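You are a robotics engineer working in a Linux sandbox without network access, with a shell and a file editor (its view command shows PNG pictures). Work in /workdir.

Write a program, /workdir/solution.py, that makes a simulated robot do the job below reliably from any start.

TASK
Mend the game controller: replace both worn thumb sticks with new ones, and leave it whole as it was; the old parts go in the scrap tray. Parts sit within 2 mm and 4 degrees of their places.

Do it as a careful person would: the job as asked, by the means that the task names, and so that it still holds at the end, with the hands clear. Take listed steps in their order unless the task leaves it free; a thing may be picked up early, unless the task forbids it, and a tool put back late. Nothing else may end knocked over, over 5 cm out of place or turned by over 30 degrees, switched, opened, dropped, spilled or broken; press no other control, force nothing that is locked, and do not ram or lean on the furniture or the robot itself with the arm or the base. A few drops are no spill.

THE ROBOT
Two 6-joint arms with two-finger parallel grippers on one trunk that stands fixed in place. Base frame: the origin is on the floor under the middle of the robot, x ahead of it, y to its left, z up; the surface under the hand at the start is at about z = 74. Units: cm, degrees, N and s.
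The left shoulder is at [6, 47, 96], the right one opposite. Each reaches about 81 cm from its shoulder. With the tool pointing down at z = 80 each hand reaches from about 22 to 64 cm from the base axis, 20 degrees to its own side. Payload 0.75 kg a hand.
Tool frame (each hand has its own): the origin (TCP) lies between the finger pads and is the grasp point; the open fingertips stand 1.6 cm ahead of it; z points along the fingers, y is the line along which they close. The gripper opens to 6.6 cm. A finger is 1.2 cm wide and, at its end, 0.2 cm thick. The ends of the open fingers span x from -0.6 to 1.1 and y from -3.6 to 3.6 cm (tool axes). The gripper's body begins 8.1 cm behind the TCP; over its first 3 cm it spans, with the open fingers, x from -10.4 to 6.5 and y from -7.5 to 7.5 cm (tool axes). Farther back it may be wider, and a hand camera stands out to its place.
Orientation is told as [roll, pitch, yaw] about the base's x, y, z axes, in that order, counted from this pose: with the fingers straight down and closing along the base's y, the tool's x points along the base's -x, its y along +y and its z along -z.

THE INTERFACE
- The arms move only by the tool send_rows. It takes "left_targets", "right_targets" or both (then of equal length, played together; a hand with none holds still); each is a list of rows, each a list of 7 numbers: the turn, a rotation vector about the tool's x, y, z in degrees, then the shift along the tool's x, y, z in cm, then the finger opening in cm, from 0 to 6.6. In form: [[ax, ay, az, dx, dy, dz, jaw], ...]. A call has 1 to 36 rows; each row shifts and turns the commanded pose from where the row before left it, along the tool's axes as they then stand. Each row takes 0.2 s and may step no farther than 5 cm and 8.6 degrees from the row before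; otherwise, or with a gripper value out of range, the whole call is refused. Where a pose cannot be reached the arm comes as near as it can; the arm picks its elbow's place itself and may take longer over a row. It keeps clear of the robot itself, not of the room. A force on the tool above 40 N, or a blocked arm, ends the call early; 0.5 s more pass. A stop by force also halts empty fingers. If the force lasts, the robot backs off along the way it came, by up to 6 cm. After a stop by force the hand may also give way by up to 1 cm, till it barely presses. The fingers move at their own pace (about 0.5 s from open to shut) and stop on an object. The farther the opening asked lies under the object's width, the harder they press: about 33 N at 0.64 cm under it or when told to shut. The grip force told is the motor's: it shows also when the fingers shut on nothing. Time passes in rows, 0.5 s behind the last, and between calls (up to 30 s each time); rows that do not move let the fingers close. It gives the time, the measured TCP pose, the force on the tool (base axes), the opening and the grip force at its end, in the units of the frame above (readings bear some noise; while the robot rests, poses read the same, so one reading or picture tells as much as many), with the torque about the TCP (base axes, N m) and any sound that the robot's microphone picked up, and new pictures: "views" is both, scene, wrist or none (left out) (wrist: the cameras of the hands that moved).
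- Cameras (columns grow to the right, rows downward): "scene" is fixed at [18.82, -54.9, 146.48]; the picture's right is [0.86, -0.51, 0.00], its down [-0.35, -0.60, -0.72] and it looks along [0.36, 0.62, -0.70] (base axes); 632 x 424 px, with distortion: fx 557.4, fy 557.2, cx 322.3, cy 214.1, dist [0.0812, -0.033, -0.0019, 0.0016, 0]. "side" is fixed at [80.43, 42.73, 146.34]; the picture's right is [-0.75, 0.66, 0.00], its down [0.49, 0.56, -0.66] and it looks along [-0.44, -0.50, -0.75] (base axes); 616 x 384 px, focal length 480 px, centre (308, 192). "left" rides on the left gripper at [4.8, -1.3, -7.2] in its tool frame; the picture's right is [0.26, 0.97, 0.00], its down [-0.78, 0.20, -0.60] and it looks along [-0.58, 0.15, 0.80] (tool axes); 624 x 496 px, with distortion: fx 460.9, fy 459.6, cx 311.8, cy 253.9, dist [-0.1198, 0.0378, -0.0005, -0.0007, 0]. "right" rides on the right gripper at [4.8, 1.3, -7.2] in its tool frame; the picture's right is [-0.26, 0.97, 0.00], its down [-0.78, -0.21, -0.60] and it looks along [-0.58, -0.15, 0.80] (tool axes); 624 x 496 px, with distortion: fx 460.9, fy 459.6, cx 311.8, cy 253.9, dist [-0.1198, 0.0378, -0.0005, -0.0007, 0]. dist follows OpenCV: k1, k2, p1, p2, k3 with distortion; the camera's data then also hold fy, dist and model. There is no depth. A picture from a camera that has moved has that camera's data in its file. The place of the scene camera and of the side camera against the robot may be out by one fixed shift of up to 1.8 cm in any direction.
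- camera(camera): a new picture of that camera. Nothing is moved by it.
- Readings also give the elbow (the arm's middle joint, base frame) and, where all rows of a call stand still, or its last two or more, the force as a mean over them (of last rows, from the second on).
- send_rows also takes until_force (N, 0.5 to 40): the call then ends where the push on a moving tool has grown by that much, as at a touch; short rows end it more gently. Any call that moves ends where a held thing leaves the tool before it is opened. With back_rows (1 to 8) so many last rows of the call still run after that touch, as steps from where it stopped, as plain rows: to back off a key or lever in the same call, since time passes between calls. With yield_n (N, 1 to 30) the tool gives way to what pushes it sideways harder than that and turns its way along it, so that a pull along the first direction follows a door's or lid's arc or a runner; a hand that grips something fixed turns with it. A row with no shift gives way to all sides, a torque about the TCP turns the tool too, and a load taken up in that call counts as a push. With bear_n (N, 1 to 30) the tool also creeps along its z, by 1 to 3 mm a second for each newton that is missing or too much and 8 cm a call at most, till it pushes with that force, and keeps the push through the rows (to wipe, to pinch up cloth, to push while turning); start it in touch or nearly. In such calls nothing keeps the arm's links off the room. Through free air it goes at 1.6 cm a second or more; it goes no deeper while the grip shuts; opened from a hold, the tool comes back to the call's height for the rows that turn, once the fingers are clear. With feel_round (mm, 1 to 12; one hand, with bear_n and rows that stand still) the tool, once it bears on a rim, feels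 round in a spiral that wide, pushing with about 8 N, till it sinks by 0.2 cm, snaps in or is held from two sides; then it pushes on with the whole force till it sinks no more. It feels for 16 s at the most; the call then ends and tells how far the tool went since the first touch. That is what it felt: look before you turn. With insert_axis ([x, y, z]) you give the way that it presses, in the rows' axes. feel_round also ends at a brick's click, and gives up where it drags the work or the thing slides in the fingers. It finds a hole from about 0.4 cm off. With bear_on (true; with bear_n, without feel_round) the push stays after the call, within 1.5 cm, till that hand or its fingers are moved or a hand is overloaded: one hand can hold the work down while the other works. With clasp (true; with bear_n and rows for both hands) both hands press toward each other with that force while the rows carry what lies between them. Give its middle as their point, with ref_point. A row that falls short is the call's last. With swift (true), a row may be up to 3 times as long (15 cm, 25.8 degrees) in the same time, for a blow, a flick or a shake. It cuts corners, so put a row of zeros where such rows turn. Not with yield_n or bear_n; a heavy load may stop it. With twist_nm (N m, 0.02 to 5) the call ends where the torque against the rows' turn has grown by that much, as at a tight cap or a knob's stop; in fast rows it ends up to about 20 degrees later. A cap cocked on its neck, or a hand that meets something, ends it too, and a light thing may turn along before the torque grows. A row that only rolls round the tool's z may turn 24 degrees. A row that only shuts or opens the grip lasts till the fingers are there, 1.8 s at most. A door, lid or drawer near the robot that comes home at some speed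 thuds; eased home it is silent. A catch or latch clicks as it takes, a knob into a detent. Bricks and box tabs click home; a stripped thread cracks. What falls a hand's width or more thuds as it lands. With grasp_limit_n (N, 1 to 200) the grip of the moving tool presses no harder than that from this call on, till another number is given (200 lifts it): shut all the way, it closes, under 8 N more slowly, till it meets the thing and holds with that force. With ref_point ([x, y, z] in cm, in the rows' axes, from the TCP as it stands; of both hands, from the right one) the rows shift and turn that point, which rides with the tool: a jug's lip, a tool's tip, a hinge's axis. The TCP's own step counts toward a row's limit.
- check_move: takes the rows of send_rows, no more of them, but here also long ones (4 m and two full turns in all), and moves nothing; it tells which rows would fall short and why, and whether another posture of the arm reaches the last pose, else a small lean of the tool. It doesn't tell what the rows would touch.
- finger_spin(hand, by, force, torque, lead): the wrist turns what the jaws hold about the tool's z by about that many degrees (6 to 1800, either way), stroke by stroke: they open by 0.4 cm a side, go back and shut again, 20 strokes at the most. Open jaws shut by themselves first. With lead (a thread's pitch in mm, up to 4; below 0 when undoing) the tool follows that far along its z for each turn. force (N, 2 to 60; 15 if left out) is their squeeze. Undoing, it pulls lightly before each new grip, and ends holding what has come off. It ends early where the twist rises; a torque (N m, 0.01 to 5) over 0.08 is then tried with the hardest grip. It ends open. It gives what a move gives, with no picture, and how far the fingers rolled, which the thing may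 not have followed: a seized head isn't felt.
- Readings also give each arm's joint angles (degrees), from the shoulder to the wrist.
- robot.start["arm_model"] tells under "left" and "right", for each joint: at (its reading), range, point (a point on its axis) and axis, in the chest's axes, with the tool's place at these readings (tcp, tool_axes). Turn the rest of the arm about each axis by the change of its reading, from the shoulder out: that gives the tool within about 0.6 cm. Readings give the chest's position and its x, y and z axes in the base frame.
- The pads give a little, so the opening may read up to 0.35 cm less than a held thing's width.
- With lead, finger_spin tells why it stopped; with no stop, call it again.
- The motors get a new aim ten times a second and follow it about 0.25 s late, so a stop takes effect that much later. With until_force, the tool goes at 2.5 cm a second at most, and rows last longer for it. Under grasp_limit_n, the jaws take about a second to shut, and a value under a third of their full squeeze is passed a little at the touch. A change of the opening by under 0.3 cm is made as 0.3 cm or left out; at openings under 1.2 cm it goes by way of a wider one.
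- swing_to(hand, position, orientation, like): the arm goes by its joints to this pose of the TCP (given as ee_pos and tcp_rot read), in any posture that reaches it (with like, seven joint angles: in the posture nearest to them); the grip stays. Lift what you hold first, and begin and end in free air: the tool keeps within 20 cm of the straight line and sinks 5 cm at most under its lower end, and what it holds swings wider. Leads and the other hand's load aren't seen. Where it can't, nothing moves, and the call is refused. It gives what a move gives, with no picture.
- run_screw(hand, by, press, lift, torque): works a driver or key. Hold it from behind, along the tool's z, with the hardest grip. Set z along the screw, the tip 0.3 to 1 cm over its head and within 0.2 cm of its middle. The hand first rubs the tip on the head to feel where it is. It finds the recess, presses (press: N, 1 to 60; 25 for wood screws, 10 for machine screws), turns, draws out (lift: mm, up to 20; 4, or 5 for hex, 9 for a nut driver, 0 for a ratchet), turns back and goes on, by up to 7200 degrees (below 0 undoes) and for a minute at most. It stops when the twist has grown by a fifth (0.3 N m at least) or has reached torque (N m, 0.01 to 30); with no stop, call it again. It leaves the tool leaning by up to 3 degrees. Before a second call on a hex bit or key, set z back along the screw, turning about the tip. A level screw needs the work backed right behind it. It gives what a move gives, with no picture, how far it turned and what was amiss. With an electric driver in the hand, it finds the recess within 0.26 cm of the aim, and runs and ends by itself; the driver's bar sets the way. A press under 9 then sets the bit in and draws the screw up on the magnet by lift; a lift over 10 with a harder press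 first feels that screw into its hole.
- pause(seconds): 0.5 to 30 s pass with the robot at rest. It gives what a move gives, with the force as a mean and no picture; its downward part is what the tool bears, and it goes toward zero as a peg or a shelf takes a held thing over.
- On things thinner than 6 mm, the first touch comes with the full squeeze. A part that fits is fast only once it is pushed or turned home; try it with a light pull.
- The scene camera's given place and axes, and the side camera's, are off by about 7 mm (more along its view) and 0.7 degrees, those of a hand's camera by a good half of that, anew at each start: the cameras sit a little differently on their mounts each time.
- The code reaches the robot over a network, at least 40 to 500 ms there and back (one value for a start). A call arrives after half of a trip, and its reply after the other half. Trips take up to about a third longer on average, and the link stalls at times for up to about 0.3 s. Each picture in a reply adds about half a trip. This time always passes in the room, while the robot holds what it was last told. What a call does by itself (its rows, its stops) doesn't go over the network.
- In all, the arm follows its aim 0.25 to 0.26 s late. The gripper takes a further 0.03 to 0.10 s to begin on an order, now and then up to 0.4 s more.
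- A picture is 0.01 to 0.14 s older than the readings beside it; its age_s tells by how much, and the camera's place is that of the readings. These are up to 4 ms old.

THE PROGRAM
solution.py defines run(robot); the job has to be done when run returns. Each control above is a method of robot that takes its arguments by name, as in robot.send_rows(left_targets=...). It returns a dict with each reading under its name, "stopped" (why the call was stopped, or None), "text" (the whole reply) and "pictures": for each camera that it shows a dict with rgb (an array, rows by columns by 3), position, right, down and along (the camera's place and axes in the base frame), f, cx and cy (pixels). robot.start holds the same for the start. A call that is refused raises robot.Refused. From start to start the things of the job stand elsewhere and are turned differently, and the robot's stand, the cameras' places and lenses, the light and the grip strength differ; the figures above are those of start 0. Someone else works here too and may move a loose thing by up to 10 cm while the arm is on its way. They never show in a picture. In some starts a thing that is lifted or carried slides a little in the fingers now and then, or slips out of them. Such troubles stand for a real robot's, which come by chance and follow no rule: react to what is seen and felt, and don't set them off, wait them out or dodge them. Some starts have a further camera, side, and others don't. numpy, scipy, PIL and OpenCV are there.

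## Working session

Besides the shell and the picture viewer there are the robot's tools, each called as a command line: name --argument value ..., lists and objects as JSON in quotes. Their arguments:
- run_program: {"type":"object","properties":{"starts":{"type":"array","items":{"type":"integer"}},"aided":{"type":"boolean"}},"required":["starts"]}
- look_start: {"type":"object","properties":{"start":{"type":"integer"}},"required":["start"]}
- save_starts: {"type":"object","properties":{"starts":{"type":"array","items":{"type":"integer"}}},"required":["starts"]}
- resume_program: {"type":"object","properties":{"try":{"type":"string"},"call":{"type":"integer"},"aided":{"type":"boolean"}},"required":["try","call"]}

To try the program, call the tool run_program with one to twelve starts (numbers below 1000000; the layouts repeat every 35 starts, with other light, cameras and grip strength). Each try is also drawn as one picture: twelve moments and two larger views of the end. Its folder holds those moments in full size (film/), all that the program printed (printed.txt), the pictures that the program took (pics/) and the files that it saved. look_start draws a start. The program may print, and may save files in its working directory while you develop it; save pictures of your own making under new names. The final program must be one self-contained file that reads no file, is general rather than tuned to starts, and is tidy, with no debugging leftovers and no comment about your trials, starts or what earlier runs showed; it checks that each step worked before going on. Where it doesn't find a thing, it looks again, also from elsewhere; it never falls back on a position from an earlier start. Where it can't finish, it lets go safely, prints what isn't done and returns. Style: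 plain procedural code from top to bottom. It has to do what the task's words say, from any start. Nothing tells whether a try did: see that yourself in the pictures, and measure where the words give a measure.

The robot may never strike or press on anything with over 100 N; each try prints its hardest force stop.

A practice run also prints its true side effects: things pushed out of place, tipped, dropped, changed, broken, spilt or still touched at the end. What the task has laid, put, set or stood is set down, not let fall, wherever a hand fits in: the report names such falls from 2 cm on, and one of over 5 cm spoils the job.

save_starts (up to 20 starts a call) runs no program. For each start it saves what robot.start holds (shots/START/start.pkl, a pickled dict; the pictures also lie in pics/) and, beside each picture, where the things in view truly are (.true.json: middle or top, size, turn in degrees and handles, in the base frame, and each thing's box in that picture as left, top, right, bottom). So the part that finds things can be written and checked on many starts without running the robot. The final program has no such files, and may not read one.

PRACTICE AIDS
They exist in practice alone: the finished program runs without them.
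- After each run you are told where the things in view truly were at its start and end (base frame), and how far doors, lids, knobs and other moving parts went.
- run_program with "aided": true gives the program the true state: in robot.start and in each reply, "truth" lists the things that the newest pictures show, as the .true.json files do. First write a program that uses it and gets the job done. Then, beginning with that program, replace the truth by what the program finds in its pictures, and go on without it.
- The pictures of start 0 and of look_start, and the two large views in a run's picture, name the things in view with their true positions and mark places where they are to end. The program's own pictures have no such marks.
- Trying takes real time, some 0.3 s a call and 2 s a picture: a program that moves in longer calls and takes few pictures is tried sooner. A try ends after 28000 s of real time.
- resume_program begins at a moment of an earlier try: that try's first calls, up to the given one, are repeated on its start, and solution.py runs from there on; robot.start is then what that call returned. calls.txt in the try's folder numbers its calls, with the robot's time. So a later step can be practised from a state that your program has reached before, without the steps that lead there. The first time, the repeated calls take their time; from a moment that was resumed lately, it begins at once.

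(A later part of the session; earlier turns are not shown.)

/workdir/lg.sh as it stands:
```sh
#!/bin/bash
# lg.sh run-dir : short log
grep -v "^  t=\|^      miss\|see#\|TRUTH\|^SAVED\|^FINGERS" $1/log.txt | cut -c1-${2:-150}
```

run_program --starts '[200,201,202,203,204,205,206,207,208,209,210,211]' --aided true

```text
start 200: the program ran to its end; ended at 890 s after 480 calls; force stops 0; side effects: none; picture: runs/051_start200/film.png
truly, at the start (base frame, cm): game controller middle [47.1, 9.8, 75.1], turned -72.0 degrees; new thumb stick middle [69.9, 30.5, 75.3], turned -59.0 degrees; new thumb stick middle [59.4, 6.9, 75.3], turned 117.0 degrees; controller faceplate middle [49.4, 10.5, 76.1], turned -72.0 degrees; worn thumb stick middle [48.4, 12.6, 76.6], turned -72.0 degrees; worn thumb stick middle [49.8, 8.2, 76.6], turned -72.0 degrees; scrap top [58.8, -17.0, 74.4], turned -90.0 degrees; scrap tray middle [58.8, -17.0, 75.4], turned -90.0 degrees; phone frame middle [42.6, 46.0, 75.4], turned -90.0 degrees; flat battery middle [51.8, 46.0, 75.4], turned -90.0 degrees; large parts rest middle [51.8, 46.0, 74.9], turned -90.0 degrees
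truly, at the end (base frame, cm): game controller middle [48.3, 9.6, 75.1], turned -70.0 degrees; new thumb stick middle [51.1, 8.2, 76.6], turned 110.0 degrees; new thumb stick middle [49.5, 12.5, 76.6], turned 110.0 degrees; stick retainer middle [50.3, 10.3, 75.7], turned -69.0 degrees; controller faceplate middle [50.6, 10.4, 76.1], turned -70.0 degrees; worn thumb stick middle [61.4, -18.7, 75.7], turned 90.0 degrees; worn thumb stick middle [56.9, -14.4, 75.7], turned -91.0 degrees; scrap top [58.8, -17.0, 74.4], turned -90.0 degrees; cloth tray middle [51.8, -40.0, 75.1], turned -90.0 degrees; large parts rest middle [51.8, 46.0, 74.9], turned -90.0 degrees; phone back shell middle [61.0, 46.0, 75.5], turned -90.0 degrees; scrap tray middle [58.8, -17.0, 75.4], turned -90.0 degrees

start 201: the program ran to its end; ended at 631 s after 383 calls; force stops 0; side effects: none; picture: runs/051_start201/film.png
truly, at the start (base frame, cm): game controller middle [37.5, 17.9, 75.1], turned -132.0 degrees; new thumb stick middle [35.1, 34.5, 75.3], turned -160.0 degrees; new thumb stick middle [40.2, 4.3, 75.3], turned 171.0 degrees; stick retainer middle [39.0, 16.5, 75.7], turned -132.0 degrees; controller faceplate middle [39.2, 16.3, 76.1], turned -132.0 degrees; worn thumb stick middle [40.6, 18.2, 76.6], turned -132.0 degrees; worn thumb stick middle [37.5, 14.8, 76.6], turned -132.0 degrees; scrap top [43.8, -7.0, 74.4], turned -90.0 degrees; scrap tray middle [43.8, -7.0, 75.4], turned -90.0 degrees; cloth tray middle [36.8, -30.0, 75.1], turned -90.0 degrees; phone back shell middle [46.0, 56.0, 75.5], turned -90.0 degrees; flat battery middle [36.8, 56.0, 75.4], turned -90.0 degrees; large parts rest middle [36.8, 56.0, 74.9], turned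 -90.0 degrees; phone frame middle [27.6, 56.0, 75.4], turned -90.0 degrees; controller leaflet middle [66.9, 22.2, 87.3], turned -91.0 degrees
truly, at the end (base frame, cm): game controller middle [37.8, 16.7, 75.1], turned -134.0 degrees; new thumb stick middle [40.9, 16.9, 76.6], turned -133.0 degrees; new thumb stick middle [37.8, 13.6, 76.6], turned -133.0 degrees; stick retainer middle [39.3, 15.3, 75.7], turned -133.0 degrees; controller faceplate middle [39.6, 15.1, 76.1], turned -134.0 degrees; worn thumb stick middle [45.6, -5.1, 75.7], turned -91.0 degrees; worn thumb stick middle [41.4, -5.0, 75.7], turned -90.0 degrees; scrap top [43.8, -7.0, 74.4], turned -90.0 degrees; cloth tray middle [36.8, -30.0, 75.1], turned -90.0 degrees; flat battery middle [36.8, 56.0, 75.4], turned -90.0 degrees; phone frame middle [27.6, 56.0, 75.4], turned -90.0 degrees; large parts rest middle [36.8, 56.0, 74.9], turned -90.0 degrees; phone back shell middle [46.0, 56.0, 75.5], turned -90.0 degrees; controller leaflet middle [66.9, 22.2, 87.3], turned -91.0 degrees; scrap tray middle [43.8, -7.0, 75.4], turned -90.0 degrees

start 202: the program ran to its end; ended at 724 s after 437 calls; force stops 0; side effects: none; picture: runs/051_start202/film.png
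truly, at the start (base frame, cm): game controller middle [37.3, 3.4, 75.1], turned -105.0 degrees; new thumb stick middle [49.0, 12.5, 75.3], turned -29.0 degrees; new thumb stick middle [43.9, 22.3, 75.3], turned -103.0 degrees; stick retainer middle [39.3, 2.9, 75.7], turned -105.0 degrees; controller faceplate middle [39.6, 2.8, 76.1], turned -105.0 degrees; worn thumb stick middle [39.9, 5.1, 76.6], turned -105.0 degrees; worn thumb stick middle [38.7, 0.7, 76.6], turned -105.0 degrees; scrap top [48.8, -17.0, 74.4], turned -90.0 degrees; scrap tray middle [48.8, -17.0, 75.4], turned -90.0 degrees; phone frame middle [32.6, 46.0, 75.4], turned -90.0 degrees; flat battery middle [41.8, 46.0, 75.4], turned -90.0 degrees; large parts rest middle [41.8, 46.0, 74.9], turned -90.0 degrees; phone back shell middle [51.0, 46.0, 75.5], turned -90.0 degrees; cloth tray middle [41.8, -40.0, 75.1], turned -90.0 degrees
truly, at the end (base frame, cm): game controller middle [38.7, 2.5, 75.1], turned -96.0 degrees; new thumb stick middle [40.6, 0.0, 76.6], turned -95.0 degrees; new thumb stick middle [41.1, 4.6, 76.6], turned -95.0 degrees; controller faceplate middle [41.1, 2.3, 76.1], turned -96.0 degrees; worn thumb stick middle [47.0, -14.7, 75.7], turned 133.0 degrees; worn thumb stick middle [51.8, -19.2, 75.7], turned -136.0 degrees; scrap top [49.0, -17.0, 74.4], turned -90.0 degrees; phone frame middle [32.6, 46.0, 75.4], turned -90.0 degrees; cloth tray middle [41.8, -40.0, 75.1], turned -90.0 degrees; flat battery middle [41.8, 46.0, 75.4], turned -90.0 degrees; large parts rest middle [41.8, 46.0, 74.9], turned -90.0 degrees; phone back shell middle [51.0, 46.0, 75.5], turned -90.0 degrees; scrap tray middle [49.0, -17.0, 75.4], turned -90.0 degrees
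Trouble: the worn 2 does not come loose.

start 203: the program ran to its end; ended at 601 s after 342 calls; force stops 1, the hardest at 40 N; side effects: none; picture: runs/051_start203/film.png
truly, at the start (base frame, cm): game controller middle [30.7, 5.1, 75.1], turned -76.0 degrees; new thumb stick middle [45.7, 13.6, 75.3], turned 143.0 degrees; new thumb stick middle [39.3, 26.2, 75.3], turned -128.0 degrees; stick retainer middle [32.8, 5.6, 75.7], turned -76.0 degrees; controller faceplate middle [33.1, 5.7, 76.1], turned -76.0 degrees; worn thumb stick middle [32.2, 7.8, 76.6], turned -76.0 degrees; worn thumb stick middle [33.4, 3.4, 76.6], turned -76.0 degrees; scrap top [43.8, -17.0, 74.4], turned -90.0 degrees; scrap tray middle [43.8, -17.0, 75.4], turned -90.0 degrees; controller leaflet middle [67.7, 0.7, 87.3], turned -85.0 degrees; cloth tray middle [36.8, -40.0, 75.1], turned -90.0 degrees; phone frame middle [27.6, 46.0, 75.4], turned -90.0 degrees; flat battery middle [36.8, 46.0, 75.4], turned -90.0 degrees; large parts rest middle [36.8, 46.0, 74.9], turned -90.0 degrees; phone back shell middle [46.0, 46.0, 75.5], turned -90.0 degrees
truly, at the end (base frame, cm): game controller middle [37.1, 5.8, 75.1], turned -88.0 degrees; new thumb stick middle [39.3, 3.6, 76.6], turned 93.0 degrees; new thumb stick middle [39.1, 8.2, 76.6], turned -87.0 degrees; stick retainer middle [24.9, 5.6, 74.4], turned -118.0 degrees; controller faceplate middle [44.0, 20.4, 74.6], turned -152.0 degrees; worn thumb stick middle [47.3, 4.5, 75.3], turned -88.0 degrees; worn thumb stick middle [47.4, -1.5, 75.3], turned -88.0 degrees; scrap top [43.8, -17.0, 74.4], turned -90.0 degrees; cloth tray middle [36.8, -40.0, 75.1], turned -90.0 degrees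; flat battery middle [36.8, 46.0, 75.4], turned -90.0 degrees; phone frame middle [27.6, 46.0, 75.4], turned -90.0 degrees; large parts rest middle [36.8, 46.0, 74.9], turned -90.0 degrees; phone back shell middle [46.0, 46.0, 75.5], turned -90.0 degrees; scrap tray middle [43.8, -17.0, 75.4], turned -90.0 degrees
Trouble: the retainer is not where it was.
Trouble: there is no way to move the retainer.
Trouble: there is no way to move the retainer.
Trouble: there is no way to move the retainer.
Trouble: there is no way to move the retainer.
Trouble: there is no way to move the retainer.
Trouble: there is no way to move the retainer.
Not done: put the retainer on

start 204: the program ran to its end; ended at 799 s after 460 calls; force stops 0; side effects: none; picture: runs/051_start204/film.png
truly, at the start (base frame, cm): game controller middle [39.1, -7.5, 75.1], turned -99.0 degrees; new thumb stick middle [53.2, -4.2, 75.3], turned -176.0 degrees; new thumb stick middle [52.0, 18.1, 75.3], turned 10.0 degrees; stick retainer middle [41.2, -7.8, 75.7], turned -99.0 degrees; controller faceplate middle [41.5, -7.8, 76.1], turned -99.0 degrees; worn thumb stick middle [41.5, -5.5, 76.6], turned -99.0 degrees; worn thumb stick middle [40.8, -10.1, 76.6], turned -99.0 degrees; scrap top [48.8, -27.0, 74.4], turned -90.0 degrees; scrap tray middle [48.8, -27.0, 75.4], turned -90.0 degrees; phone frame middle [32.6, 36.0, 75.4], turned -90.0 degrees; flat battery middle [41.8, 36.0, 75.4], turned -90.0 degrees; cloth tray middle [41.8, -50.0, 75.1], turned -90.0 degrees; large parts rest middle [41.8, 36.0, 74.9], turned -90.0 degrees; phone back shell middle [51.0, 36.0, 75.5], turned -90.0 degrees
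truly, at the end (base frame, cm): game controller middle [39.4, -6.9, 75.1], turned -98.0 degrees; new thumb stick middle [41.2, -9.5, 76.6], turned -98.0 degrees; new thumb stick middle [41.8, -4.9, 76.6], turned 82.0 degrees; stick retainer middle [41.5, -7.2, 75.7], turned -98.0 degrees; controller faceplate middle [41.8, -7.2, 76.1], turned -98.0 degrees; worn thumb stick middle [50.5, -28.8, 75.7], turned 135.0 degrees; worn thumb stick middle [46.5, -24.3, 75.7], turned -90.0 degrees; scrap top [48.8, -27.0, 74.4], turned -90.0 degrees; flat battery middle [41.8, 36.0, 75.4], turned -90.0 degrees; large parts rest middle [41.8, 36.0, 74.9], turned -90.0 degrees; phone back shell middle [51.0, 36.0, 75.5], turned -90.0 degrees; cloth tray middle [41.8, -50.0, 75.1], turned -90.0 degrees; scrap tray middle [48.8, -27.0, 75.4], turned -90.0 degrees; phone leaflet middle [69.7, 56.5, 87.3], turned -90.0 degrees
Trouble: the new 2 is not where it was.

start 205: the program ran to its end; ended at 640 s after 382 calls; force stops 0; side effects: none; picture: runs/051_start205/film.png
truly, at the start (base frame, cm): game controller middle [33.5, -4.3, 75.1], turned -77.0 degrees; new thumb stick middle [45.8, 13.6, 75.3], turned -120.0 degrees; new thumb stick middle [45.9, 3.8, 75.3], turned -176.0 degrees; stick retainer middle [35.6, -3.8, 75.7], turned -77.0 degrees; controller faceplate middle [35.9, -3.7, 76.1], turned -77.0 degrees; worn thumb stick middle [35.1, -1.6, 76.6], turned -77.0 degrees; worn thumb stick middle [36.1, -6.0, 76.6], turned -77.0 degrees; scrap top [48.8, -22.0, 74.4], turned -90.0 degrees; scrap tray middle [48.8, -22.0, 75.4], turned -90.0 degrees; cloth tray middle [41.8, -45.0, 75.1], turned -90.0 degrees; controller leaflet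 middle [73.1, -8.5, 87.3], turned -78.0 degrees; phone frame middle [32.6, 41.0, 75.4], turned -90.0 degrees; flat battery middle [41.8, 41.0, 75.4], turned -90.0 degrees; large parts rest middle [41.8, 41.0, 74.9], turned -90.0 degrees; phone back shell middle [51.0, 41.0, 75.5], turned -90.0 degrees
truly, at the end (base frame, cm): game controller middle [34.3, -5.1, 75.1], turned -77.0 degrees; new thumb stick middle [35.8, -2.3, 76.6], turned -76.0 degrees; new thumb stick middle [36.8, -6.8, 76.6], turned -76.0 degrees; stick retainer middle [36.3, -4.6, 75.7], turned -76.0 degrees; controller faceplate middle [36.6, -4.5, 76.1], turned -77.0 degrees; worn thumb stick middle [51.5, -23.8, 75.7], turned -135.0 degrees; worn thumb stick middle [47.2, -20.0, 75.7], turned -179.0 degrees; scrap top [48.9, -22.0, 74.4], turned -90.0 degrees; phone frame middle [32.6, 41.0, 75.4], turned -90.0 degrees; flat battery middle [41.8, 41.0, 75.4], turned -90.0 degrees; large parts rest middle [41.8, 41.0, 74.9], turned -90.0 degrees; cloth tray middle [41.8, -45.0, 75.1], turned -90.0 degrees; phone back shell middle [51.0, 41.0, 75.5], turned -90.0 degrees; scrap tray middle [48.9, -22.0, 75.4], turned -90.0 degrees

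start 206: the program ran to its end; ended at 650 s after 347 calls; force stops 0; side effects: none; picture: runs/051_start206/film.png
truly, at the start (base frame, cm): game controller middle [33.3, 16.9, 75.1], turned -32.0 degrees; new thumb stick middle [36.6, 29.7, 75.3], turned -20.0 degrees; new thumb stick middle [46.5, 21.5, 75.3], turned -84.0 degrees; stick retainer middle [34.4, 18.6, 75.7], turned -32.0 degrees; controller faceplate middle [34.6, 18.9, 76.1], turned -32.0 degrees; worn thumb stick middle [32.5, 19.9, 76.6], turned -32.0 degrees; worn thumb stick middle [36.4, 17.4, 76.6], turned -32.0 degrees; scrap top [43.8, -12.0, 74.4], turned -90.0 degrees; scrap tray middle [43.8, -12.0, 75.4], turned -90.0 degrees; flat battery middle [36.8, 51.0, 75.4], turned -90.0 degrees; large parts rest middle [36.8, 51.0, 74.9], turned -90.0 degrees; phone back shell middle [46.0, 51.0, 75.5], turned -90.0 degrees; phone frame middle [27.6, 51.0, 75.4], turned -90.0 degrees; controller leaflet middle [65.4, 12.5, 87.3], turned -90.0 degrees
truly, at the end (base frame, cm): game controller middle [33.4, 16.9, 75.1], turned -33.0 degrees; new thumb stick middle [32.6, 20.0, 76.6], turned 148.0 degrees; new thumb stick middle [36.4, 17.5, 76.6], turned -33.0 degrees; stick retainer middle [34.5, 18.7, 75.7], turned -31.0 degrees; controller faceplate middle [34.7, 19.0, 76.1], turned -32.0 degrees; worn thumb stick middle [46.3, -13.5, 75.7], turned -180.0 degrees; worn thumb stick middle [41.6, -9.3, 75.7], turned -89.0 degrees; scrap top [43.9, -11.8, 74.4], turned -90.0 degrees; cloth tray middle [36.8, -35.0, 75.1], turned -90.0 degrees; flat battery middle [36.8, 51.0, 75.4], turned -90.0 degrees; phone frame middle [27.6, 51.0, 75.4], turned -90.0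 degrees; large parts rest middle [36.8, 51.0, 74.9], turned -90.0 degrees; phone back shell middle [46.0, 51.0, 75.5], turned -90.0 degrees; scrap tray middle [43.9, -11.8, 75.4], turned -90.0 degrees; controller leaflet middle [65.4, 12.5, 87.3], turned -90.0 degrees

start 207: the program ran to its end; ended at 855 s after 467 calls; force stops 0; side effects: none; picture: runs/051_start207/film.png
truly, at the start (base frame, cm): game controller middle [35.1, 3.0, 75.1], turned -77.0 degrees; new thumb stick middle [45.7, -8.8, 75.3], turned -91.0 degrees; new thumb stick middle [44.1, 15.1, 75.3], turned 115.0 degrees; stick retainer middle [37.2, 3.5, 75.7], turned -77.0 degrees; controller faceplate middle [37.4, 3.5, 76.1], turned -77.0 degrees; worn thumb stick middle [36.6, 5.7, 76.6], turned -77.0 degrees; worn thumb stick middle [37.7, 1.2, 76.6], turned -77.0 degrees; scrap top [43.8, -27.0, 74.4], turned -90.0 degrees; flat battery middle [36.8, 36.0, 75.4], turned -90.0 degrees; large parts rest middle [36.8, 36.0, 74.9], turned -90.0 degrees; phone back shell middle [46.0, 36.0, 75.5], turned -90.0 degrees; phone frame middle [27.6, 36.0, 75.4], turned -90.0 degrees; scrap tray middle [43.8, -27.0, 75.4], turned -90.0 degrees; controller leaflet middle [64.6, -15.5, 87.3], turned -84.0 degrees
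truly, at the end (base frame, cm): game controller middle [36.3, 2.2, 75.1], turned -75.0 degrees; new thumb stick middle [38.9, 0.5, 76.6], turned -75.0 degrees; new thumb stick middle [37.7, 4.9, 76.6], turned 105.0 degrees; stick retainer middle [38.3, 2.7, 75.7], turned -74.0 degrees; controller faceplate middle [38.6, 2.8, 76.1], turned -75.0 degrees; worn thumb stick middle [46.2, -28.4, 75.7], turned -179.0 degrees; worn thumb stick middle [41.3, -29.1, 75.7], turned 0.0 degrees; scrap top [43.8, -27.0, 74.4], turned -90.0 degrees; flat battery middle [36.8, 36.0, 75.4], turned -90.0 degrees; phone frame middle [27.6, 36.0, 75.4], turned -90.0 degrees; large parts rest middle [36.8, 36.0, 74.9], turned -90.0 degrees; phone back shell middle [46.0, 36.0, 75.5], turned -90.0 degrees; scrap tray middle [43.8, -27.0, 75.4], turned -90.0 degrees; cloth tray middle [36.8, -50.0, 75.1], turned -90.0 degrees; controller leaflet middle [64.6, -15.5, 87.3], turned -84.0 degrees; phone leaflet middle [64.7, 56.5, 87.3], turned -90.0 degrees

start 208: the program ran to its end; ended at 764 s after 460 calls; force stops 0; side effects: none; picture: runs/051_start208/film.png
truly, at the start (base frame, cm): game controller middle [43.4, 1.6, 75.1], turned -81.0 degrees; new thumb stick middle [49.4, 16.6, 75.3], turned 12.0 degrees; new thumb stick middle [51.5, 24.8, 75.3], turned -54.0 degrees; stick retainer middle [45.5, 1.9, 75.7], turned -81.0 degrees; controller faceplate middle [45.8, 2.0, 76.1], turned -81.0 degrees; worn thumb stick middle [45.1, 4.2, 76.6], turned -81.0 degrees; worn thumb stick middle [45.9, -0.3, 76.6], turned -81.0 degrees; scrap top [48.8, -22.0, 74.4], turned -90.0 degrees; scrap tray middle [48.8, -22.0, 75.4], turned -90.0 degrees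; flat battery middle [41.8, 41.0, 75.4], turned -90.0 degrees; phone frame middle [32.6, 41.0, 75.4], turned -90.0 degrees; large parts rest middle [41.8, 41.0, 74.9], turned -90.0 degrees; phone back shell middle [51.0, 41.0, 75.5], turned -90.0 degrees; controller leaflet middle [72.0, 2.8, 87.3], turned -78.0 degrees; cloth tray middle [41.8, -45.0, 75.1], turned -90.0 degrees
truly, at the end (base frame, cm): game controller middle [43.5, 0.6, 75.1], turned -80.0 degrees; new thumb stick middle [46.0, -1.3, 76.6], turned 101.0 degrees; new thumb stick middle [45.2, 3.3, 76.6], turned -80.0 degrees; stick retainer middle [45.6, 1.0, 75.7], turned -79.0 degrees; controller faceplate middle [45.9, 1.1, 76.1], turned -80.0 degrees; worn thumb stick middle [50.1, -23.2, 75.7], turned -135.0 degrees; worn thumb stick middle [46.2, -19.3, 75.7], turned -90.0 degrees; scrap top [48.8, -22.0, 74.4], turned -90.0 degrees; phone frame middle [32.6, 41.0, 75.4], turned -90.0 degrees; flat battery middle [41.8, 41.0, 75.4], turned -90.0 degrees; cloth tray middle [41.8, -45.0, 75.1], turned -90.0 degrees; large parts rest middle [41.8, 41.0, 74.9], turned -90.0 degrees; phone back shell middle [51.0, 41.0, 75.5], turned -90.0 degrees; scrap tray middle [48.8, -22.0, 75.4], turned -90.0 degrees

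start 209: the program ran to its end; ended at 962 s after 446 calls; force stops 0; side effects: none; picture: runs/051_start209/film.png
truly, at the start (base frame, cm): game controller middle [32.6, 8.8, 75.1], turned -67.0 degrees; new thumb stick middle [39.2, -7.4, 75.3], turned 84.0 degrees; new thumb stick middle [53.6, 23.7, 75.3], turned 48.0 degrees; controller faceplate middle [34.8, 9.7, 76.1], turned -67.0 degrees; worn thumb stick middle [33.6, 11.7, 76.6], turned -67.0 degrees; worn thumb stick middle [35.4, 7.5, 76.6], turned -67.0 degrees; scrap top [48.8, -22.0, 74.4], turned -90.0 degrees; scrap tray middle [48.8, -22.0, 75.4], turned -90.0 degrees; phone frame middle [32.6, 41.0, 75.4], turned -90.0 degrees; flat battery middle [41.8, 41.0, 75.4], turned -90.0 degrees; large parts rest middle [41.8, 41.0, 74.9], turned -90.0 degrees; phone back shell middle [51.0, 41.0, 75.5], turned -90.0 degrees; cloth tray middle [41.8, -45.0, 75.1], turned -90.0 degrees; controller leaflet middle [74.0, -3.5, 87.3], turned -89.0 degrees
truly, at the end (base frame, cm): game controller middle [31.9, 9.2, 75.1], turned -69.0 degrees; new thumb stick middle [33.1, 12.1, 76.6], turned 111.0 degrees; new thumb stick middle [34.7, 7.7, 76.6], turned 111.0 degrees; stick retainer middle [33.9, 9.9, 75.7], turned -68.0 degrees; controller faceplate middle [34.2, 10.0, 76.1], turned -69.0 degrees; worn thumb stick middle [51.5, -24.3, 75.7], turned -180.0 degrees; worn thumb stick middle [47.7, -20.1, 75.7], turned 136.0 degrees; scrap top [48.8, -22.0, 74.4], turned -90.0 degrees; phone frame middle [32.6, 41.0, 75.4], turned -90.0 degrees; flat battery middle [41.8, 41.0, 75.4], turned -90.0 degrees; large parts rest middle [41.8, 41.0, 74.9], turned -90.0 degrees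; cloth tray middle [41.8, -45.0, 75.1], turned -90.0 degrees; phone back shell middle [51.0, 41.0, 75.5], turned -90.0 degrees; scrap tray middle [48.8, -22.0, 75.4], turned -90.0 degrees
Trouble: the worn 1 is not where it was.

start 210: the program ran to its end; ended at 757 s after 408 calls; force stops 0; side effects: none; picture: runs/051_start210/film.png
truly, at the start (base frame, cm): game controller middle [40.0, 9.0, 75.1], turned -131.0 degrees; new thumb stick middle [52.6, 27.0, 75.3], turned -88.0 degrees; new thumb stick middle [59.1, 6.3, 75.3], turned -71.0 degrees; stick retainer middle [41.6, 7.6, 75.7], turned -131.0 degrees; controller faceplate middle [41.8, 7.4, 76.1], turned -131.0 degrees; worn thumb stick middle [43.1, 9.4, 76.6], turned -131.0 degrees; worn thumb stick middle [40.1, 5.9, 76.6], turned -131.0 degrees; scrap top [53.8, -22.0, 74.4], turned -90.0 degrees; scrap tray middle [53.8, -22.0, 75.4], turned -90.0 degrees; phone frame middle [37.6, 41.0, 75.4], turned -90.0 degrees; flat battery middle [46.8, 41.0, 75.4], turned -90.0 degrees; large parts rest middle [46.8, 41.0, 74.9], turned -90.0 degrees; controller leaflet middle [73.4, 2.6, 87.3], turned -94.0 degrees; phone back shell middle [56.0, 41.0, 75.5], turned -90.0 degrees
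truly, at the end (base frame, cm): game controller middle [40.1, 8.3, 75.1], turned -131.0 degrees; new thumb stick middle [43.2, 8.7, 76.6], turned -130.0 degrees; new thumb stick middle [40.2, 5.2, 76.6], turned -130.0 degrees; stick retainer middle [41.7, 6.9, 75.7], turned -129.0 degrees; controller faceplate middle [41.9, 6.7, 76.1], turned -130.0 degrees; worn thumb stick middle [56.5, -24.7, 75.7], turned 180.0 degrees; worn thumb stick middle [51.1, -19.6, 75.7], turned -44.0 degrees; scrap top [53.8, -22.0, 74.4], turned -90.0 degrees; phone frame middle [37.6, 41.0, 75.4], turned -90.0 degrees; flat battery middle [46.8, 41.0, 75.4], turned -90.0 degrees; cloth tray middle [46.8, -45.0, 75.1], turned -90.0 degrees; large parts rest middle [46.8, 41.0, 74.9], turned -90.0 degrees; phone back shell middle [56.0, 41.0, 75.5], turned -90.0 degrees; scrap tray middle [53.8, -22.0, 75.4], turned -90.0 degrees

start 211: the program ran to its end; ended at 548 s after 336 calls; force stops 0; side effects: none; picture: runs/051_start211/film.png
truly, at the start (base frame, cm): game controller middle [37.7, 6.8, 75.1], turned -104.0 degrees; new thumb stick middle [48.6, 10.4, 75.3], turned 78.0 degrees; new thumb stick middle [51.2, 18.1, 75.3], turned -68.0 degrees; stick retainer middle [39.8, 6.3, 75.7], turned -104.0 degrees; controller faceplate middle [40.1, 6.2, 76.1], turned -104.0 degrees; worn thumb stick middle [40.3, 8.5, 76.6], turned -104.0 degrees; worn thumb stick middle [39.2, 4.1, 76.6], turned -104.0 degrees; scrap top [48.8, -12.0, 74.4], turned -90.0 degrees; scrap tray middle [48.8, -12.0, 75.4], turned -90.0 degrees; controller leaflet middle [70.4, 8.6, 87.3], turned -87.0 degrees; flat battery middle [41.8, 51.0, 75.4], turned -90.0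 degrees; large parts rest middle [41.8, 51.0, 74.9], turned -90.0 degrees; cloth tray middle [41.8, -35.0, 75.1], turned -90.0 degrees; phone frame middle [32.6, 51.0, 75.4], turned -90.0 degrees; phone back shell middle [51.0, 51.0, 75.5], turned -90.0 degrees
truly, at the end (base frame, cm): game controller middle [37.9, 6.5, 75.1], turned -104.0 degrees; new thumb stick middle [40.5, 8.2, 76.6], turned 76.0 degrees; new thumb stick middle [39.4, 3.8, 76.6], turned -104.0 degrees; stick retainer middle [40.0, 6.0, 75.7], turned -104.0 degrees; controller faceplate middle [40.3, 5.9, 76.1], turned -104.0 degrees; worn thumb stick middle [51.0, -13.7, 75.7], turned -134.0 degrees; worn thumb stick middle [51.0, -9.5, 75.7], turned -90.0 degrees; scrap top [48.8, -12.0, 74.4], turned -90.0 degrees; cloth tray middle [41.8, -35.0, 75.1], turned -90.0 degrees; large parts rest middle [41.8, 51.0, 74.9], turned -90.0 degrees; phone back shell middle [51.0, 51.0, 75.5], turned -90.0 degrees; scrap tray middle [48.8, -12.0, 75.4], turned -90.0 degrees
```

```bash
cd /workdir; ./lg.sh runs/051_start203 170 | grep -v "UP \|TRY\|CAP\|PASS\|OFF" | head -70; grep -n -i -B8 -A8 "stopped\|force stop" runs/051_start203/log.txt | cut -c1-220 | head -60
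```

```text
===== 0 find the parts
LYING tray (44.13 -17.40 74.00 | -0.0 0.0 yaw 3.3)
LYING controller (34.69 5.67 74.00 | -0.0 0.0 yaw -75.9)
LYING new 1 (46.79 13.75 74.00 | -0.0 0.0 yaw 141.9)
LYING new 2 (40.48 26.39 74.00 | -0.0 0.0 yaw 52.4)
===== 1 take the plate off
WORK (34.69 5.67 74.00 | -0.0 0.0 yaw -75.9) -> (39.50 5.50 74.00 | -0.0 0.0 yaw -92.0) 0.25853818683306873
SHIFT controller left (0.00 0.00 0.60 | -0.0 -20.0 yaw 180.0) (34.69 5.67 74.00 | -0.0 0.0 yaw -75.9) -> (39.50 5.50 74.00 | -0.0 0.0 yaw -92.0) 0.7020017376458862
   GRASPED controller 5.37 (0.12 0.07 0.71 | 0.1 -20.2 yaw -180.0)
   CARRY controller [1.5 1.5 1.5 1.5 1.5 1.5]
PARK plate (44.00 20.50 74.09 | -0.0 0.0 yaw -153.2) 0.7703116004856017
   GRASPED plate 5.32 (0.01 0.04 0.50 | -0.0 -20.1 yaw 179.9)
   POP 2 [-0.1   0.05  0.28] pop
   CARRY plate [5.1 5.1 4.8 4.8 4.8 4.8 4.8 4.8 4.8 4.8 3.8 3.3 2.4]
===== 2 take the retainer off
PARK retainer (33.50 28.00 74.08 | -0.0 0.0 yaw -123.3) 0.875029813917567
   GRASPED retainer 3.6 (-0.06 0.12 0.32 | -0.1 -20.4 yaw 180.0)
   POP 4 [0.02 0.13 1.07] 
   CARRY retainer [5.  5.  4.8 4.8 4.8 4.8 4.8 4.5 3.5 3.3 3.  3.3 3.3 3.3 3.3 3.3 2.3]
===== 3 take the worn 1 off
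PARK worn 1 (47.00 -2.00 75.02 | -0.0 0.0 yaw -89.1) 0.4757636478477636
   GRASPED worn 1 1.65 (-0.00 0.01 0.91 | -0.0 -20.2 yaw -180.0)
   POP 5 [0.2  0.16 1.13] 
   CARRY worn 1 [3.  3.  3.  3.  3.  3.  2.  1.5]
===== 4 take the worn 2 off
PARK worn 2 (47.00 4.00 74.44 | -0.0 0.0 yaw -90.1) 2.374481524558531
   GRASPED worn 2 1.65 (-0.17 -0.00 0.93 | 0.4 -20.3 yaw 179.7)
   POP 4 [0.03 0.1  1.2 ] 
   CARRY worn 2 [3.  3.  3.  3.  3.  3.  2.  1.5]
===== 5 put the new 1 on
FIT new 1 (0.00 0.00 0.95 | 10.0 17.3 yaw -30.0) 1.3569897159025217
   GRASPED new 1 1.68 (0.02 -0.06 0.99 | 10.1 17.4 yaw -30.0)
   CARRY new 1 [2.4 2.7 2.7 3.  3.  3.  3.  3.  3.  3.  3. ]
   DOWN (-0.03 -0.01 0.09 | 0.2 0.2 yaw 0.6)
   FELT (-0.03 -0.05 -0.08 | 0.9 1.1 yaw 1.2) 0
   PUSH [-3.0, 6.5, 15.0] 0
   PUSH [-4.5, 10.3, 19.0] 0
   PUSH [-5.4, 8.9, 23.2] 1
   HOME (0.14 -0.00 4.38 | 9.3 16.8 yaw -28.1)
===== 6 put the new 2 on
FIT new 2 (0.00 0.00 0.95 | 0.0 20.0 yaw -0.0) 1.223779488903817
   GRASPED new 2 1.69 (-0.05 0.01 0.90 | -0.3 20.3 yaw 0.1)
   CARRY new 2 [2.1 2.1 2.1 2.1 2.1 2.1 2.1 2.4 3.  3.  3.  3.  3.  3. ]
   DOWN (-0.01 -0.09 0.02 | -0.5 0.4 yaw 0.1)
   FELT (-0.02 -0.07 -0.06 | -1.6 2.1 yaw -0.4) 1
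   PUSH [3.5, -5.0, 10.2] 1
   PUSH [5.4, -5.0, 13.9] 1
   PUSH [5.8, -7.1, 16.0] 2
   HOME (0.34 0.20 5.00 | -1.0 21.1 yaw 0.2)
===== 7 put the retainer on
FIT retainer (0.00 0.00 0.35 | -0.0 -20.0 yaw 180.0) 1.3065987969248076
TROUBLE the retainer is not where it was
SHIFT retainer left (0.00 0.00 0.35 | -0.0 -35.0 yaw 180.0) (24.04 30.78 74.00 | -0.0 0.0 yaw -121.4) -> (24.50 5.50 74.00 | -0.0 0.0 yaw -118.9) -1.9131762467429496
   GRASPED retainer 3.6 (0.05 -0.04 0.37 | -0.1 -35.3 yaw -180.0)
   CARRY retainer [1.5 1.5 1.5 1.5 1.5 1.5 1.5 1.5 1.5 1.5 1.5 1.5 1.5 1.5 1.5 1.5 1.5 1.5]
TROUBLE there is no way to move the retainer
TROUBLE there is no way to move the retainer
TROUBLE there is no way to move the retainer
TROUBLE there is no way to move the retainer
TROUBLE there is no way to move the retainer
TROUBLE there is no way to move the retainer
698-  t=553.1 l (23.89 29.87 74.00 | -28.5 19.3 yaw 57.1) F [-3.1, 2.2, 11.0] jaw 5.05 lag [ 0.16  0.47 -0.21]
699-      miss [ 0.12 -0.19  0.02] sag [-0.03 -0.47  0.12  0.52 -0.35 -0.43]
700-  t=555.5 l (23.86 29.91 74.17 | -28.2 19.4 yaw 57.4) F [-2.5, -0.1, 3.7] jaw 4.98 lag [ 0.13  0.53 -0.38]
701-      miss [ 0.09 -0.15  0.19] sag [-0.03 -0.47  0.12  0.52 -0.35 -0.43]
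702-  t=558.0 l (24.12 29.92 74.02 | -28.4 18.6 yaw 57.3) F [-2.2, 1.0, 7.5] jaw 5.01 lag [-0.17  0.59 -0.33]
703-      miss [ 0.35 -0.14  0.04] sag [-0.03 -0.47  0.12  0.52 -0.35 -0.43]
704-  t=560.5 l (23.67 30.05 74.00 | -28.2 19.4 yaw 57.2) F [-4.8, 1.4, 8.4] jaw 4.95 lag [ 0.1   0.53 -0.33]
705-      miss [-0.1  -0.01  0.02] sag [-0.03 -0.47  0.12  0.52 -0.35 -0.43]
706:  t=561.3 l (23.71 30.04 74.00 | -28.4 19.4 yaw 57.5) F [1.2, 1.1, -0.7] jaw 3.6 lag [ 0.06  0.54 -0.33] stops so far: 1, the hardest at 40 N stopped in row 1 (left hand): the force on the tool passed its limit at 40
707-   GRASPED retainer 3.6 (0.05 -0.04 0.37 | -0.1 -35.3 yaw -180.0)
708-  see#171 l retainer 160/163 (23.71 30.06 73.71 | 1.2 0.8 yaw -122.6) hand in it (0.01 0.00 0.30 | 0.1 -35.0 yaw 179.7)
709-   CARRY retainer [1.5 1.5 1.5 1.5 1.5 1.5 1.5 1.5 1.5 1.5 1.5 1.5 1.5 1.5 1.5 1.5 1.5 1.5]
710-  t=562.8 l (23.64 30.28 75.54 | -28.0 19.1 yaw 57.0) F [3.7, -0.3, -5.8] jaw 3.6 lag [ 0.06 -0.05  0.17] stops so far: 1, the hardest at 40 N
711-      miss [-0.08  0.24  0.12] sag [-0.09 -0.2  -0.07  0.29 -0.23 -0.43]
712-  t=567.1 l (24.53 5.90 74.95 | -29.7 16.4 yaw 60.8) F [-0.9, 3.3, 1.9] jaw 3.6 lag [ 0.06 -0.57  0.22] stops so far: 1, the hardest at 40 N
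713-      miss [ 0.03  0.41 -0.39] sag [-0.08 -0.24 -0.2  -0.11  0.04 -0.09]
714-  see#172 l retainer 155/162 (24.53 5.92 74.64 | 1.3 0.2 yaw -118.9) hand in it (0.01 0.01 0.31 | 0.7 -35.0 yaw 179.5)
```

View /workdir/runs/051_start203/film.png

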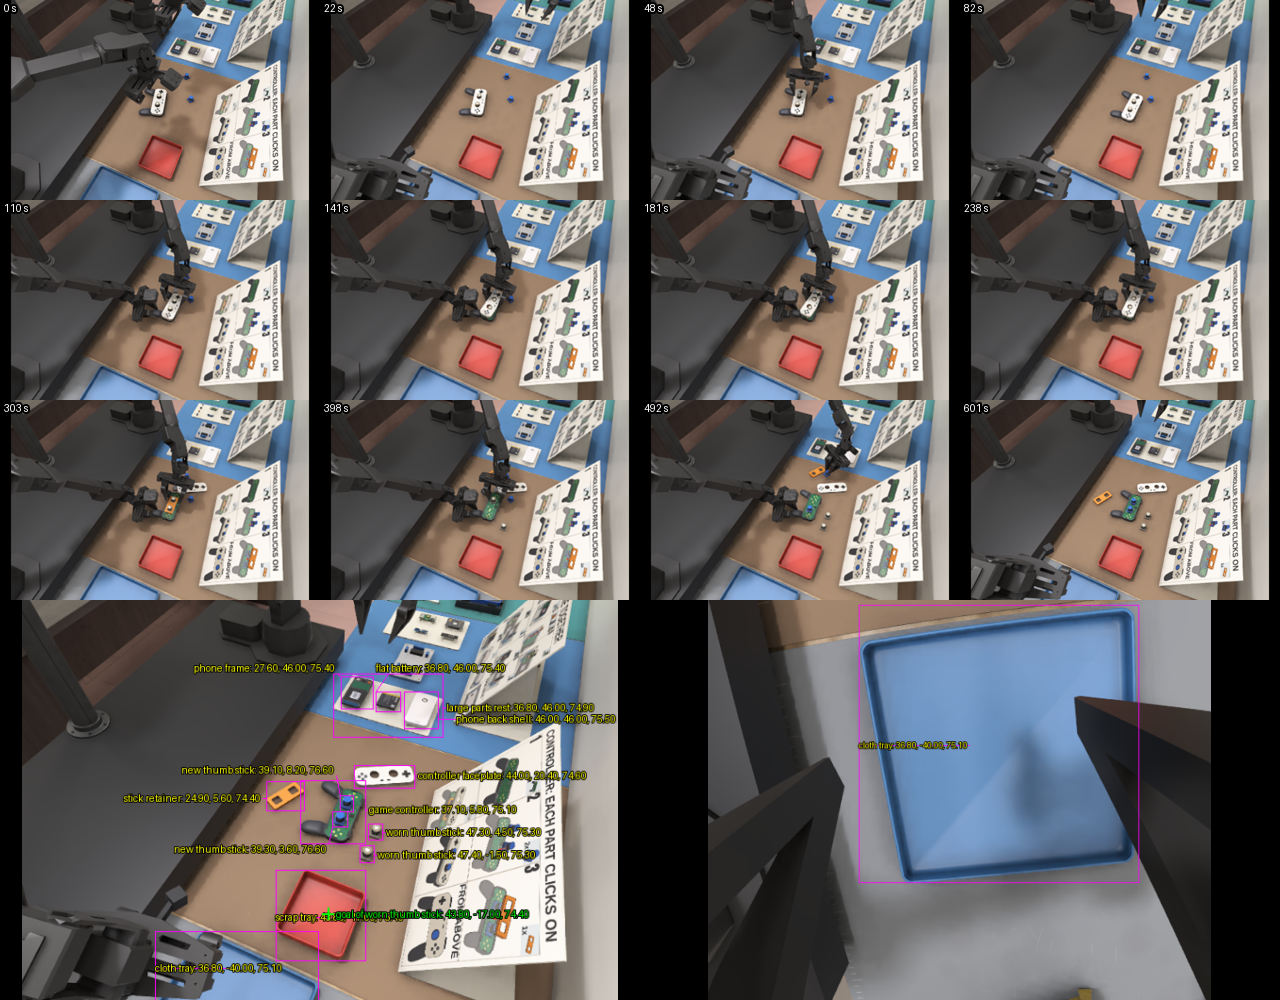

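```bash
cd /workdir; cat t19.py | head -40; sed -n 30,90p t20.py; cat t33.py
```

```text
# offline survey on saved pictures: mat map + far line vs truth
exec(open('dv.py').read())
import solution as so
from solution import *
from lay import things
so.LOG=open('log.txt','w')
def state(d):
    s,k=pickle.load(open(d+'/s1.pkl','rb'));S.clear();S.update(s);S['quiet']=1;S.update(missed=set(),fallen=set(),caught=4);S.pop('log',None)
    P=pickle.load(open(d+'/survey.pkl','rb'));map_table(*np.any([laid_flat(p,0)[1:] for p in P],axis=0));return P
if __name__=='__main__':
  ims=[];labs=[]
  for d in sorted(sum((glob.glob(g) for g in sys.argv[1:]),[])):
    try:P=state(d)
    except FileNotFoundError: continue
    n=int(d.split('start')[1]);im=np.zeros((*S['mat'].shape,3),np.uint8);im[np.any([laid_flat(p,0)[2] for p in P],0)]=(120,40,0);im[S['mat']>0]=90;im[S['mat']>2]=140
    im[cells(np.c_[S['far'],GRID[0,:,1]])]=(0,0,255)
    for t in things(n%35):
        if 'centre' in t and any(w in t['name'] for w in('leaflet','new','tray','game','rest')):
            im[cells(carry(pose(*t['centre'],t['yaw']),outline(0,0,0,*t['size'][:2],.1,BRIGHTER)[:,:3]))]=(0,255,255)
    ims.append(im[::-1,::-1].copy());labs.append('%d w%.2f'%(n,S['left']['warmth']))
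  mont(ims,6,'v/a.png',0.8,labs)
    return g
def fsay(*a):
    if V and a[0] in('   CARRY','WORK','SHIFT','PARK','FIT','SCRAP'): print('     ',*[round(x,1) if isinstance(x,float) else x for x in a])
    if a[0]=='   VIEW': log.append('V%d'%a[2])
    if a[0]=='SHIFT': log.append(a[1]+':'+a[2][0])
    if a[0] in('WORK','SHIFT','PARK','FIT','SCRAP') and a[-1]<0: log.append('!%s %s %.1f'%(a[0],a[1] if a[0]!='WORK' else '',a[-1]))
def fthread(n): put('left',raised(where('left'),3))
def fpress(n,seat): S['caught']+=1;put('left',placing('left',S['lying']['controller']@seat));return True
for k,f in dict(move=fmove,approach=lambda h,G,s:fmove(h,G),find=ffind,see=lambda p,n,g,*a,**k:g,look_at_load=lambda h:dict(PIC[0],hand=h,jaw=1.69),take_picture=lambda h:None,pop=lambda:0,thread_up=fthread,press_in=fpress,
    lower=lambda h:put(h,raised(where(h),-1)),set_jaw=fjaw,opening=lambda h:J[h],shove=lambda *a:'',push=lambda h:18,say=fsay,
    show=lambda T:'None' if T is None else '(%.0f %.0f y%.0f p%.0f)'%(T[0,3],T[1,3],yaw_of(T),norm(lean_of(T)))).items(): setattr(so,k,f)
for d in sorted(sum((glob.glob(g) for g in sys.argv[1:] if g!='-v'),[]),key=lambda d:int(d.split('start')[1])):
    try:PIC=state(d)
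    except FileNotFoundError: continue
    n=int(d.split('start')[1]);J.update(left=6.6,right=6.6);S['left']['load']=S['right']['load']=None;log.clear();WORST={};ROWS=[0];LASTN=[0];t0=time.time()
    LEAF=[pose(*t['centre'][:2],74,t['yaw'])@pose(0,-t['size'][1]/2) for t in things(n%35) if 'leaflet' in t['name']]
    LEAF=[L@frame(turn([-57.6,0,0]))@frame(turn([57.6,0,0])) for L in LEAF]
    try:
        for STEP,(w,f,*a) in enumerate(STEPS):
            if STEP: f(*a)
    except Trouble as e: log.append('TROUBLE %s'%e)
    print(n,'%.0fs'%(time.time()-t0),ROWS,*log,*['[%d %s %s %.1f]'%(k[0],k[1][0],k[2],v) for k,v in WORST.items()])
import pickle,time,sys,glob,os
from solution import *
import solution as so
rng=np.random.default_rng(int(sys.argv[1]))
dirs=[d for d in sorted(glob.glob('runs/03[2-7]*')) if os.path.exists(d+'/s4.pkl')]
for it in range(int(sys.argv[2])):
    d=dirs[rng.integers(len(dirs))]
    s,k=pickle.load(open(d+'/s4.pkl','rb'));S.clear();S.update(s);S['holding']=False
    if 'far' not in S or 'worn 1' not in S['lying']: continue
    name='worn 1';W=S['lying']['controller']
    while 1:
        a=rng.uniform();p=(a*W[:2,3]+(1-a)*S['lying'][rng.choice(['worn 1','new 1','new 2'])][:2,3])+rng.normal(0,2.5,2)
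        T=pose(*p,W[2,3]+1.3,rng.uniform(0,360),100)
        if clearance(points_of(name,T),solids(name))>0: break
    S['lying'][name]=T;out=[];t0=time.time()
    for n in range(4):
        plan,v=plan_relaying(name)
        out.append('%s %.1f'%(plan[0][0] if plan else '-',v))
        if v<-2: out.append('FAIL clear %.1f'%clearance(points_of(name,S['lying'][name]),solids(name)));break
        S['lying'][name]=plan[2]
        if not toppled(plan[2]): break
    else: out.append('LOOP')
    print(d[5:],p.round(0),'%.0f'%np.degrees(np.arctan2(T[1,2],T[0,2])),out,'%.0fs'%(time.time()-t0),flush=True)
```

```bash
cd /workdir; for d in runs/03[2-6]* runs/04[89]* runs/051*; do [ -f $d/log.txt ] && echo "$d $(grep -h TROUBLE $d/log.txt | uniq -c | sed 's/TROUBLE the//; s/  */ /g' | head -4 | tr '\n' ';' | cut -c1-150)"; done; cat dv.py lay.py | head -40
```

```text
runs/032_start114  1 new 2 is not where it was;
runs/032_start115  1 right hand does not get to its part;
runs/032_start116  1 new 1 is not where it was; 1 right hand was stopped while it carried the new 1; 1 new 1 is not where it was; 1 left hand does not get to its part;
runs/032_start117  1 retainer is not where it was;
runs/032_start118  1 new 2 does not snap in; 1 new 2 is not where it was;
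runs/032_start154  1 retainer is not where it was; 1 tray is not where it was; 1 worn 1 is not where it was;
runs/033_start108  1 controller slipped out of the fingers;
runs/033_start111 
runs/033_start153 
runs/033_start189  1 new 1 is not where it was; 1 new 2 is not where it was;
runs/034_start189 
runs/035_start113  1 plate slipped out of the fingers; 2 plate does not snap in; 3 plate is not where it was;
runs/035_start120  1 plate slipped out of the fingers;
runs/035_start121 
runs/035_start122  1 new 2 is not where it was;
runs/035_start123 
runs/035_start124 
runs/036_start121 
runs/036_start124  1 new 1 slipped out of the fingers height 1.5; 1 new 2 slipped out of the fingers height 1.5; 1 new 1 slipped out of the fingers height 3.8; 1 left h
runs/048_start130  1 retainer was not gripped;
runs/048_start131  1 plate slipped out of the fingers; 7 controller is not where it was;
runs/048_start132 
runs/048_start133 
runs/048_start134 
runs/048_start135 
runs/049_start131  1 new 1 is not where it was; 6 new 1 was not found;
runs/049_start136  1 new 2 is not where it was;
runs/049_start137  1 plate slipped out of the fingers; 1 retainer is not where it was;
runs/049_start138 
runs/049_start139 
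runs/049_start164  1 worn 2 does not come loose;
runs/051_start200 
runs/051_start201 
runs/051_start202  1 worn 2 does not come loose;
runs/051_start203  1 retainer is not where it was; 6 re is no way to move the retainer;
runs/051_start204  1 new 2 is not where it was;
runs/051_start205 
runs/051_start206 
runs/051_start207 
runs/051_start208 
runs/051_start209  1 worn 1 is not where it was;
runs/051_start210 
runs/051_start211 
import warnings,pickle,json,glob,inspect,sys;warnings.simplefilter('ignore')
exec(open('src/a_geo.py').read());exec(open('src/b_vis.py').read())
from mont import mont
from dev import load,ortho,zoom
np.set_printoptions(suppress=True,precision=3,linewidth=200)
def rd(r,h): return frame(Rotation.from_euler('xyz',r[h+'_tcp_rot'],degrees=True).as_matrix()@TIP[:3,:3],r[h+'_ee_pos'])@TIP
def draw(pic,T,E,solids=(),own=(),s=2,im=None):
    if im is None: im=cv2.resize(pic['rgb'][:,:,::-1],None,fx=s,fy=s,interpolation=cv2.INTER_CUBIC)
    E=E[showing(pic,T,E,[*solids,*((T,B) for B in own)])]
    if len(E)==0:return im
    q,n,ok=nearest_edges(pic,T,E,3);uv=project(pic,carry(T,E[:,:3]));ok&=norm(q-uv,axis=1)<1.2
    for (u,v),g in zip(uv,ok): cv2.circle(im,(int((u+.5)*s*8),int((v+.5)*s*8)),10,(0,255,0) if g else (0,0,255),-1,cv2.LINE_AA,3)
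    return im
def defaults(f): return {k:v.default for k,v in inspect.signature(f).parameters.items()}
def bundle(pics,Ts,make,par,free,rounds=(6,4,3),solids=None,own=()):
    from scipy.optimize import least_squares
    par=dict(par);Ts=list(Ts);solids=solids or [()]*len(pics)
    st=lambda x:frame(turn(x[:3]),x[3:])
    for r in rounds:
        obs=[];E0=make(**par);D=[]
        for k,(p,T) in enumerate(zip(pics,Ts)):
            Ts[k]=T=fit(p,T,E0,solids[k],own,(r,r))[0];q,n,ok=nearest_edges(p,T,E0,r);obs.append((q,n,ok&showing(p,T,E0,[*solids[k],*((T,B) for B in own)])))
        for f in free:
            for e in (1e-4,-1e-4):
                q=dict(par);q[f]+=e;E1=make(**q)
                if len(E1)==len(E0):break
            D.append((E1[:,:3]-E0[:,:3])/e)
        D=np.array(D)
        def res(x):
            P=E0[:,:3]+np.einsum('f,fnc->nc',x[:len(free)],D)
            return np.r_[np.concatenate([np.sum((project(p,carry(T@st(x[len(free)+6*k:][:6]),P[ok]))-q[ok])*n[ok],1) for k,(p,T,(q,n,ok)) in enumerate(zip(pics,Ts,obs))]),x[:len(free)]*0.5]
        s=least_squares(res,np.zeros(len(free)+6*len(pics)),loss='cauchy',f_scale=r/8)
        for k,f in enumerate(free):par[f]+=s.x[k]
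        Ts=[T@st(s.x[len(free)+6*k:][:6]) for k,T in enumerate(Ts)]
    print({f:round(float(par[f]),3) for f in free},np.median(abs(s.fun)).round(3))
    return par,Ts
def show(T): return '(%.2f %.2f %.2f | %.1f %.1f yaw %.1f)'%(*T[:3,3],*lean_of(T)[:2],yaw_of(T))
import json,glob,pickle,numpy as np,cv2
from dev import *
def things(s):
```

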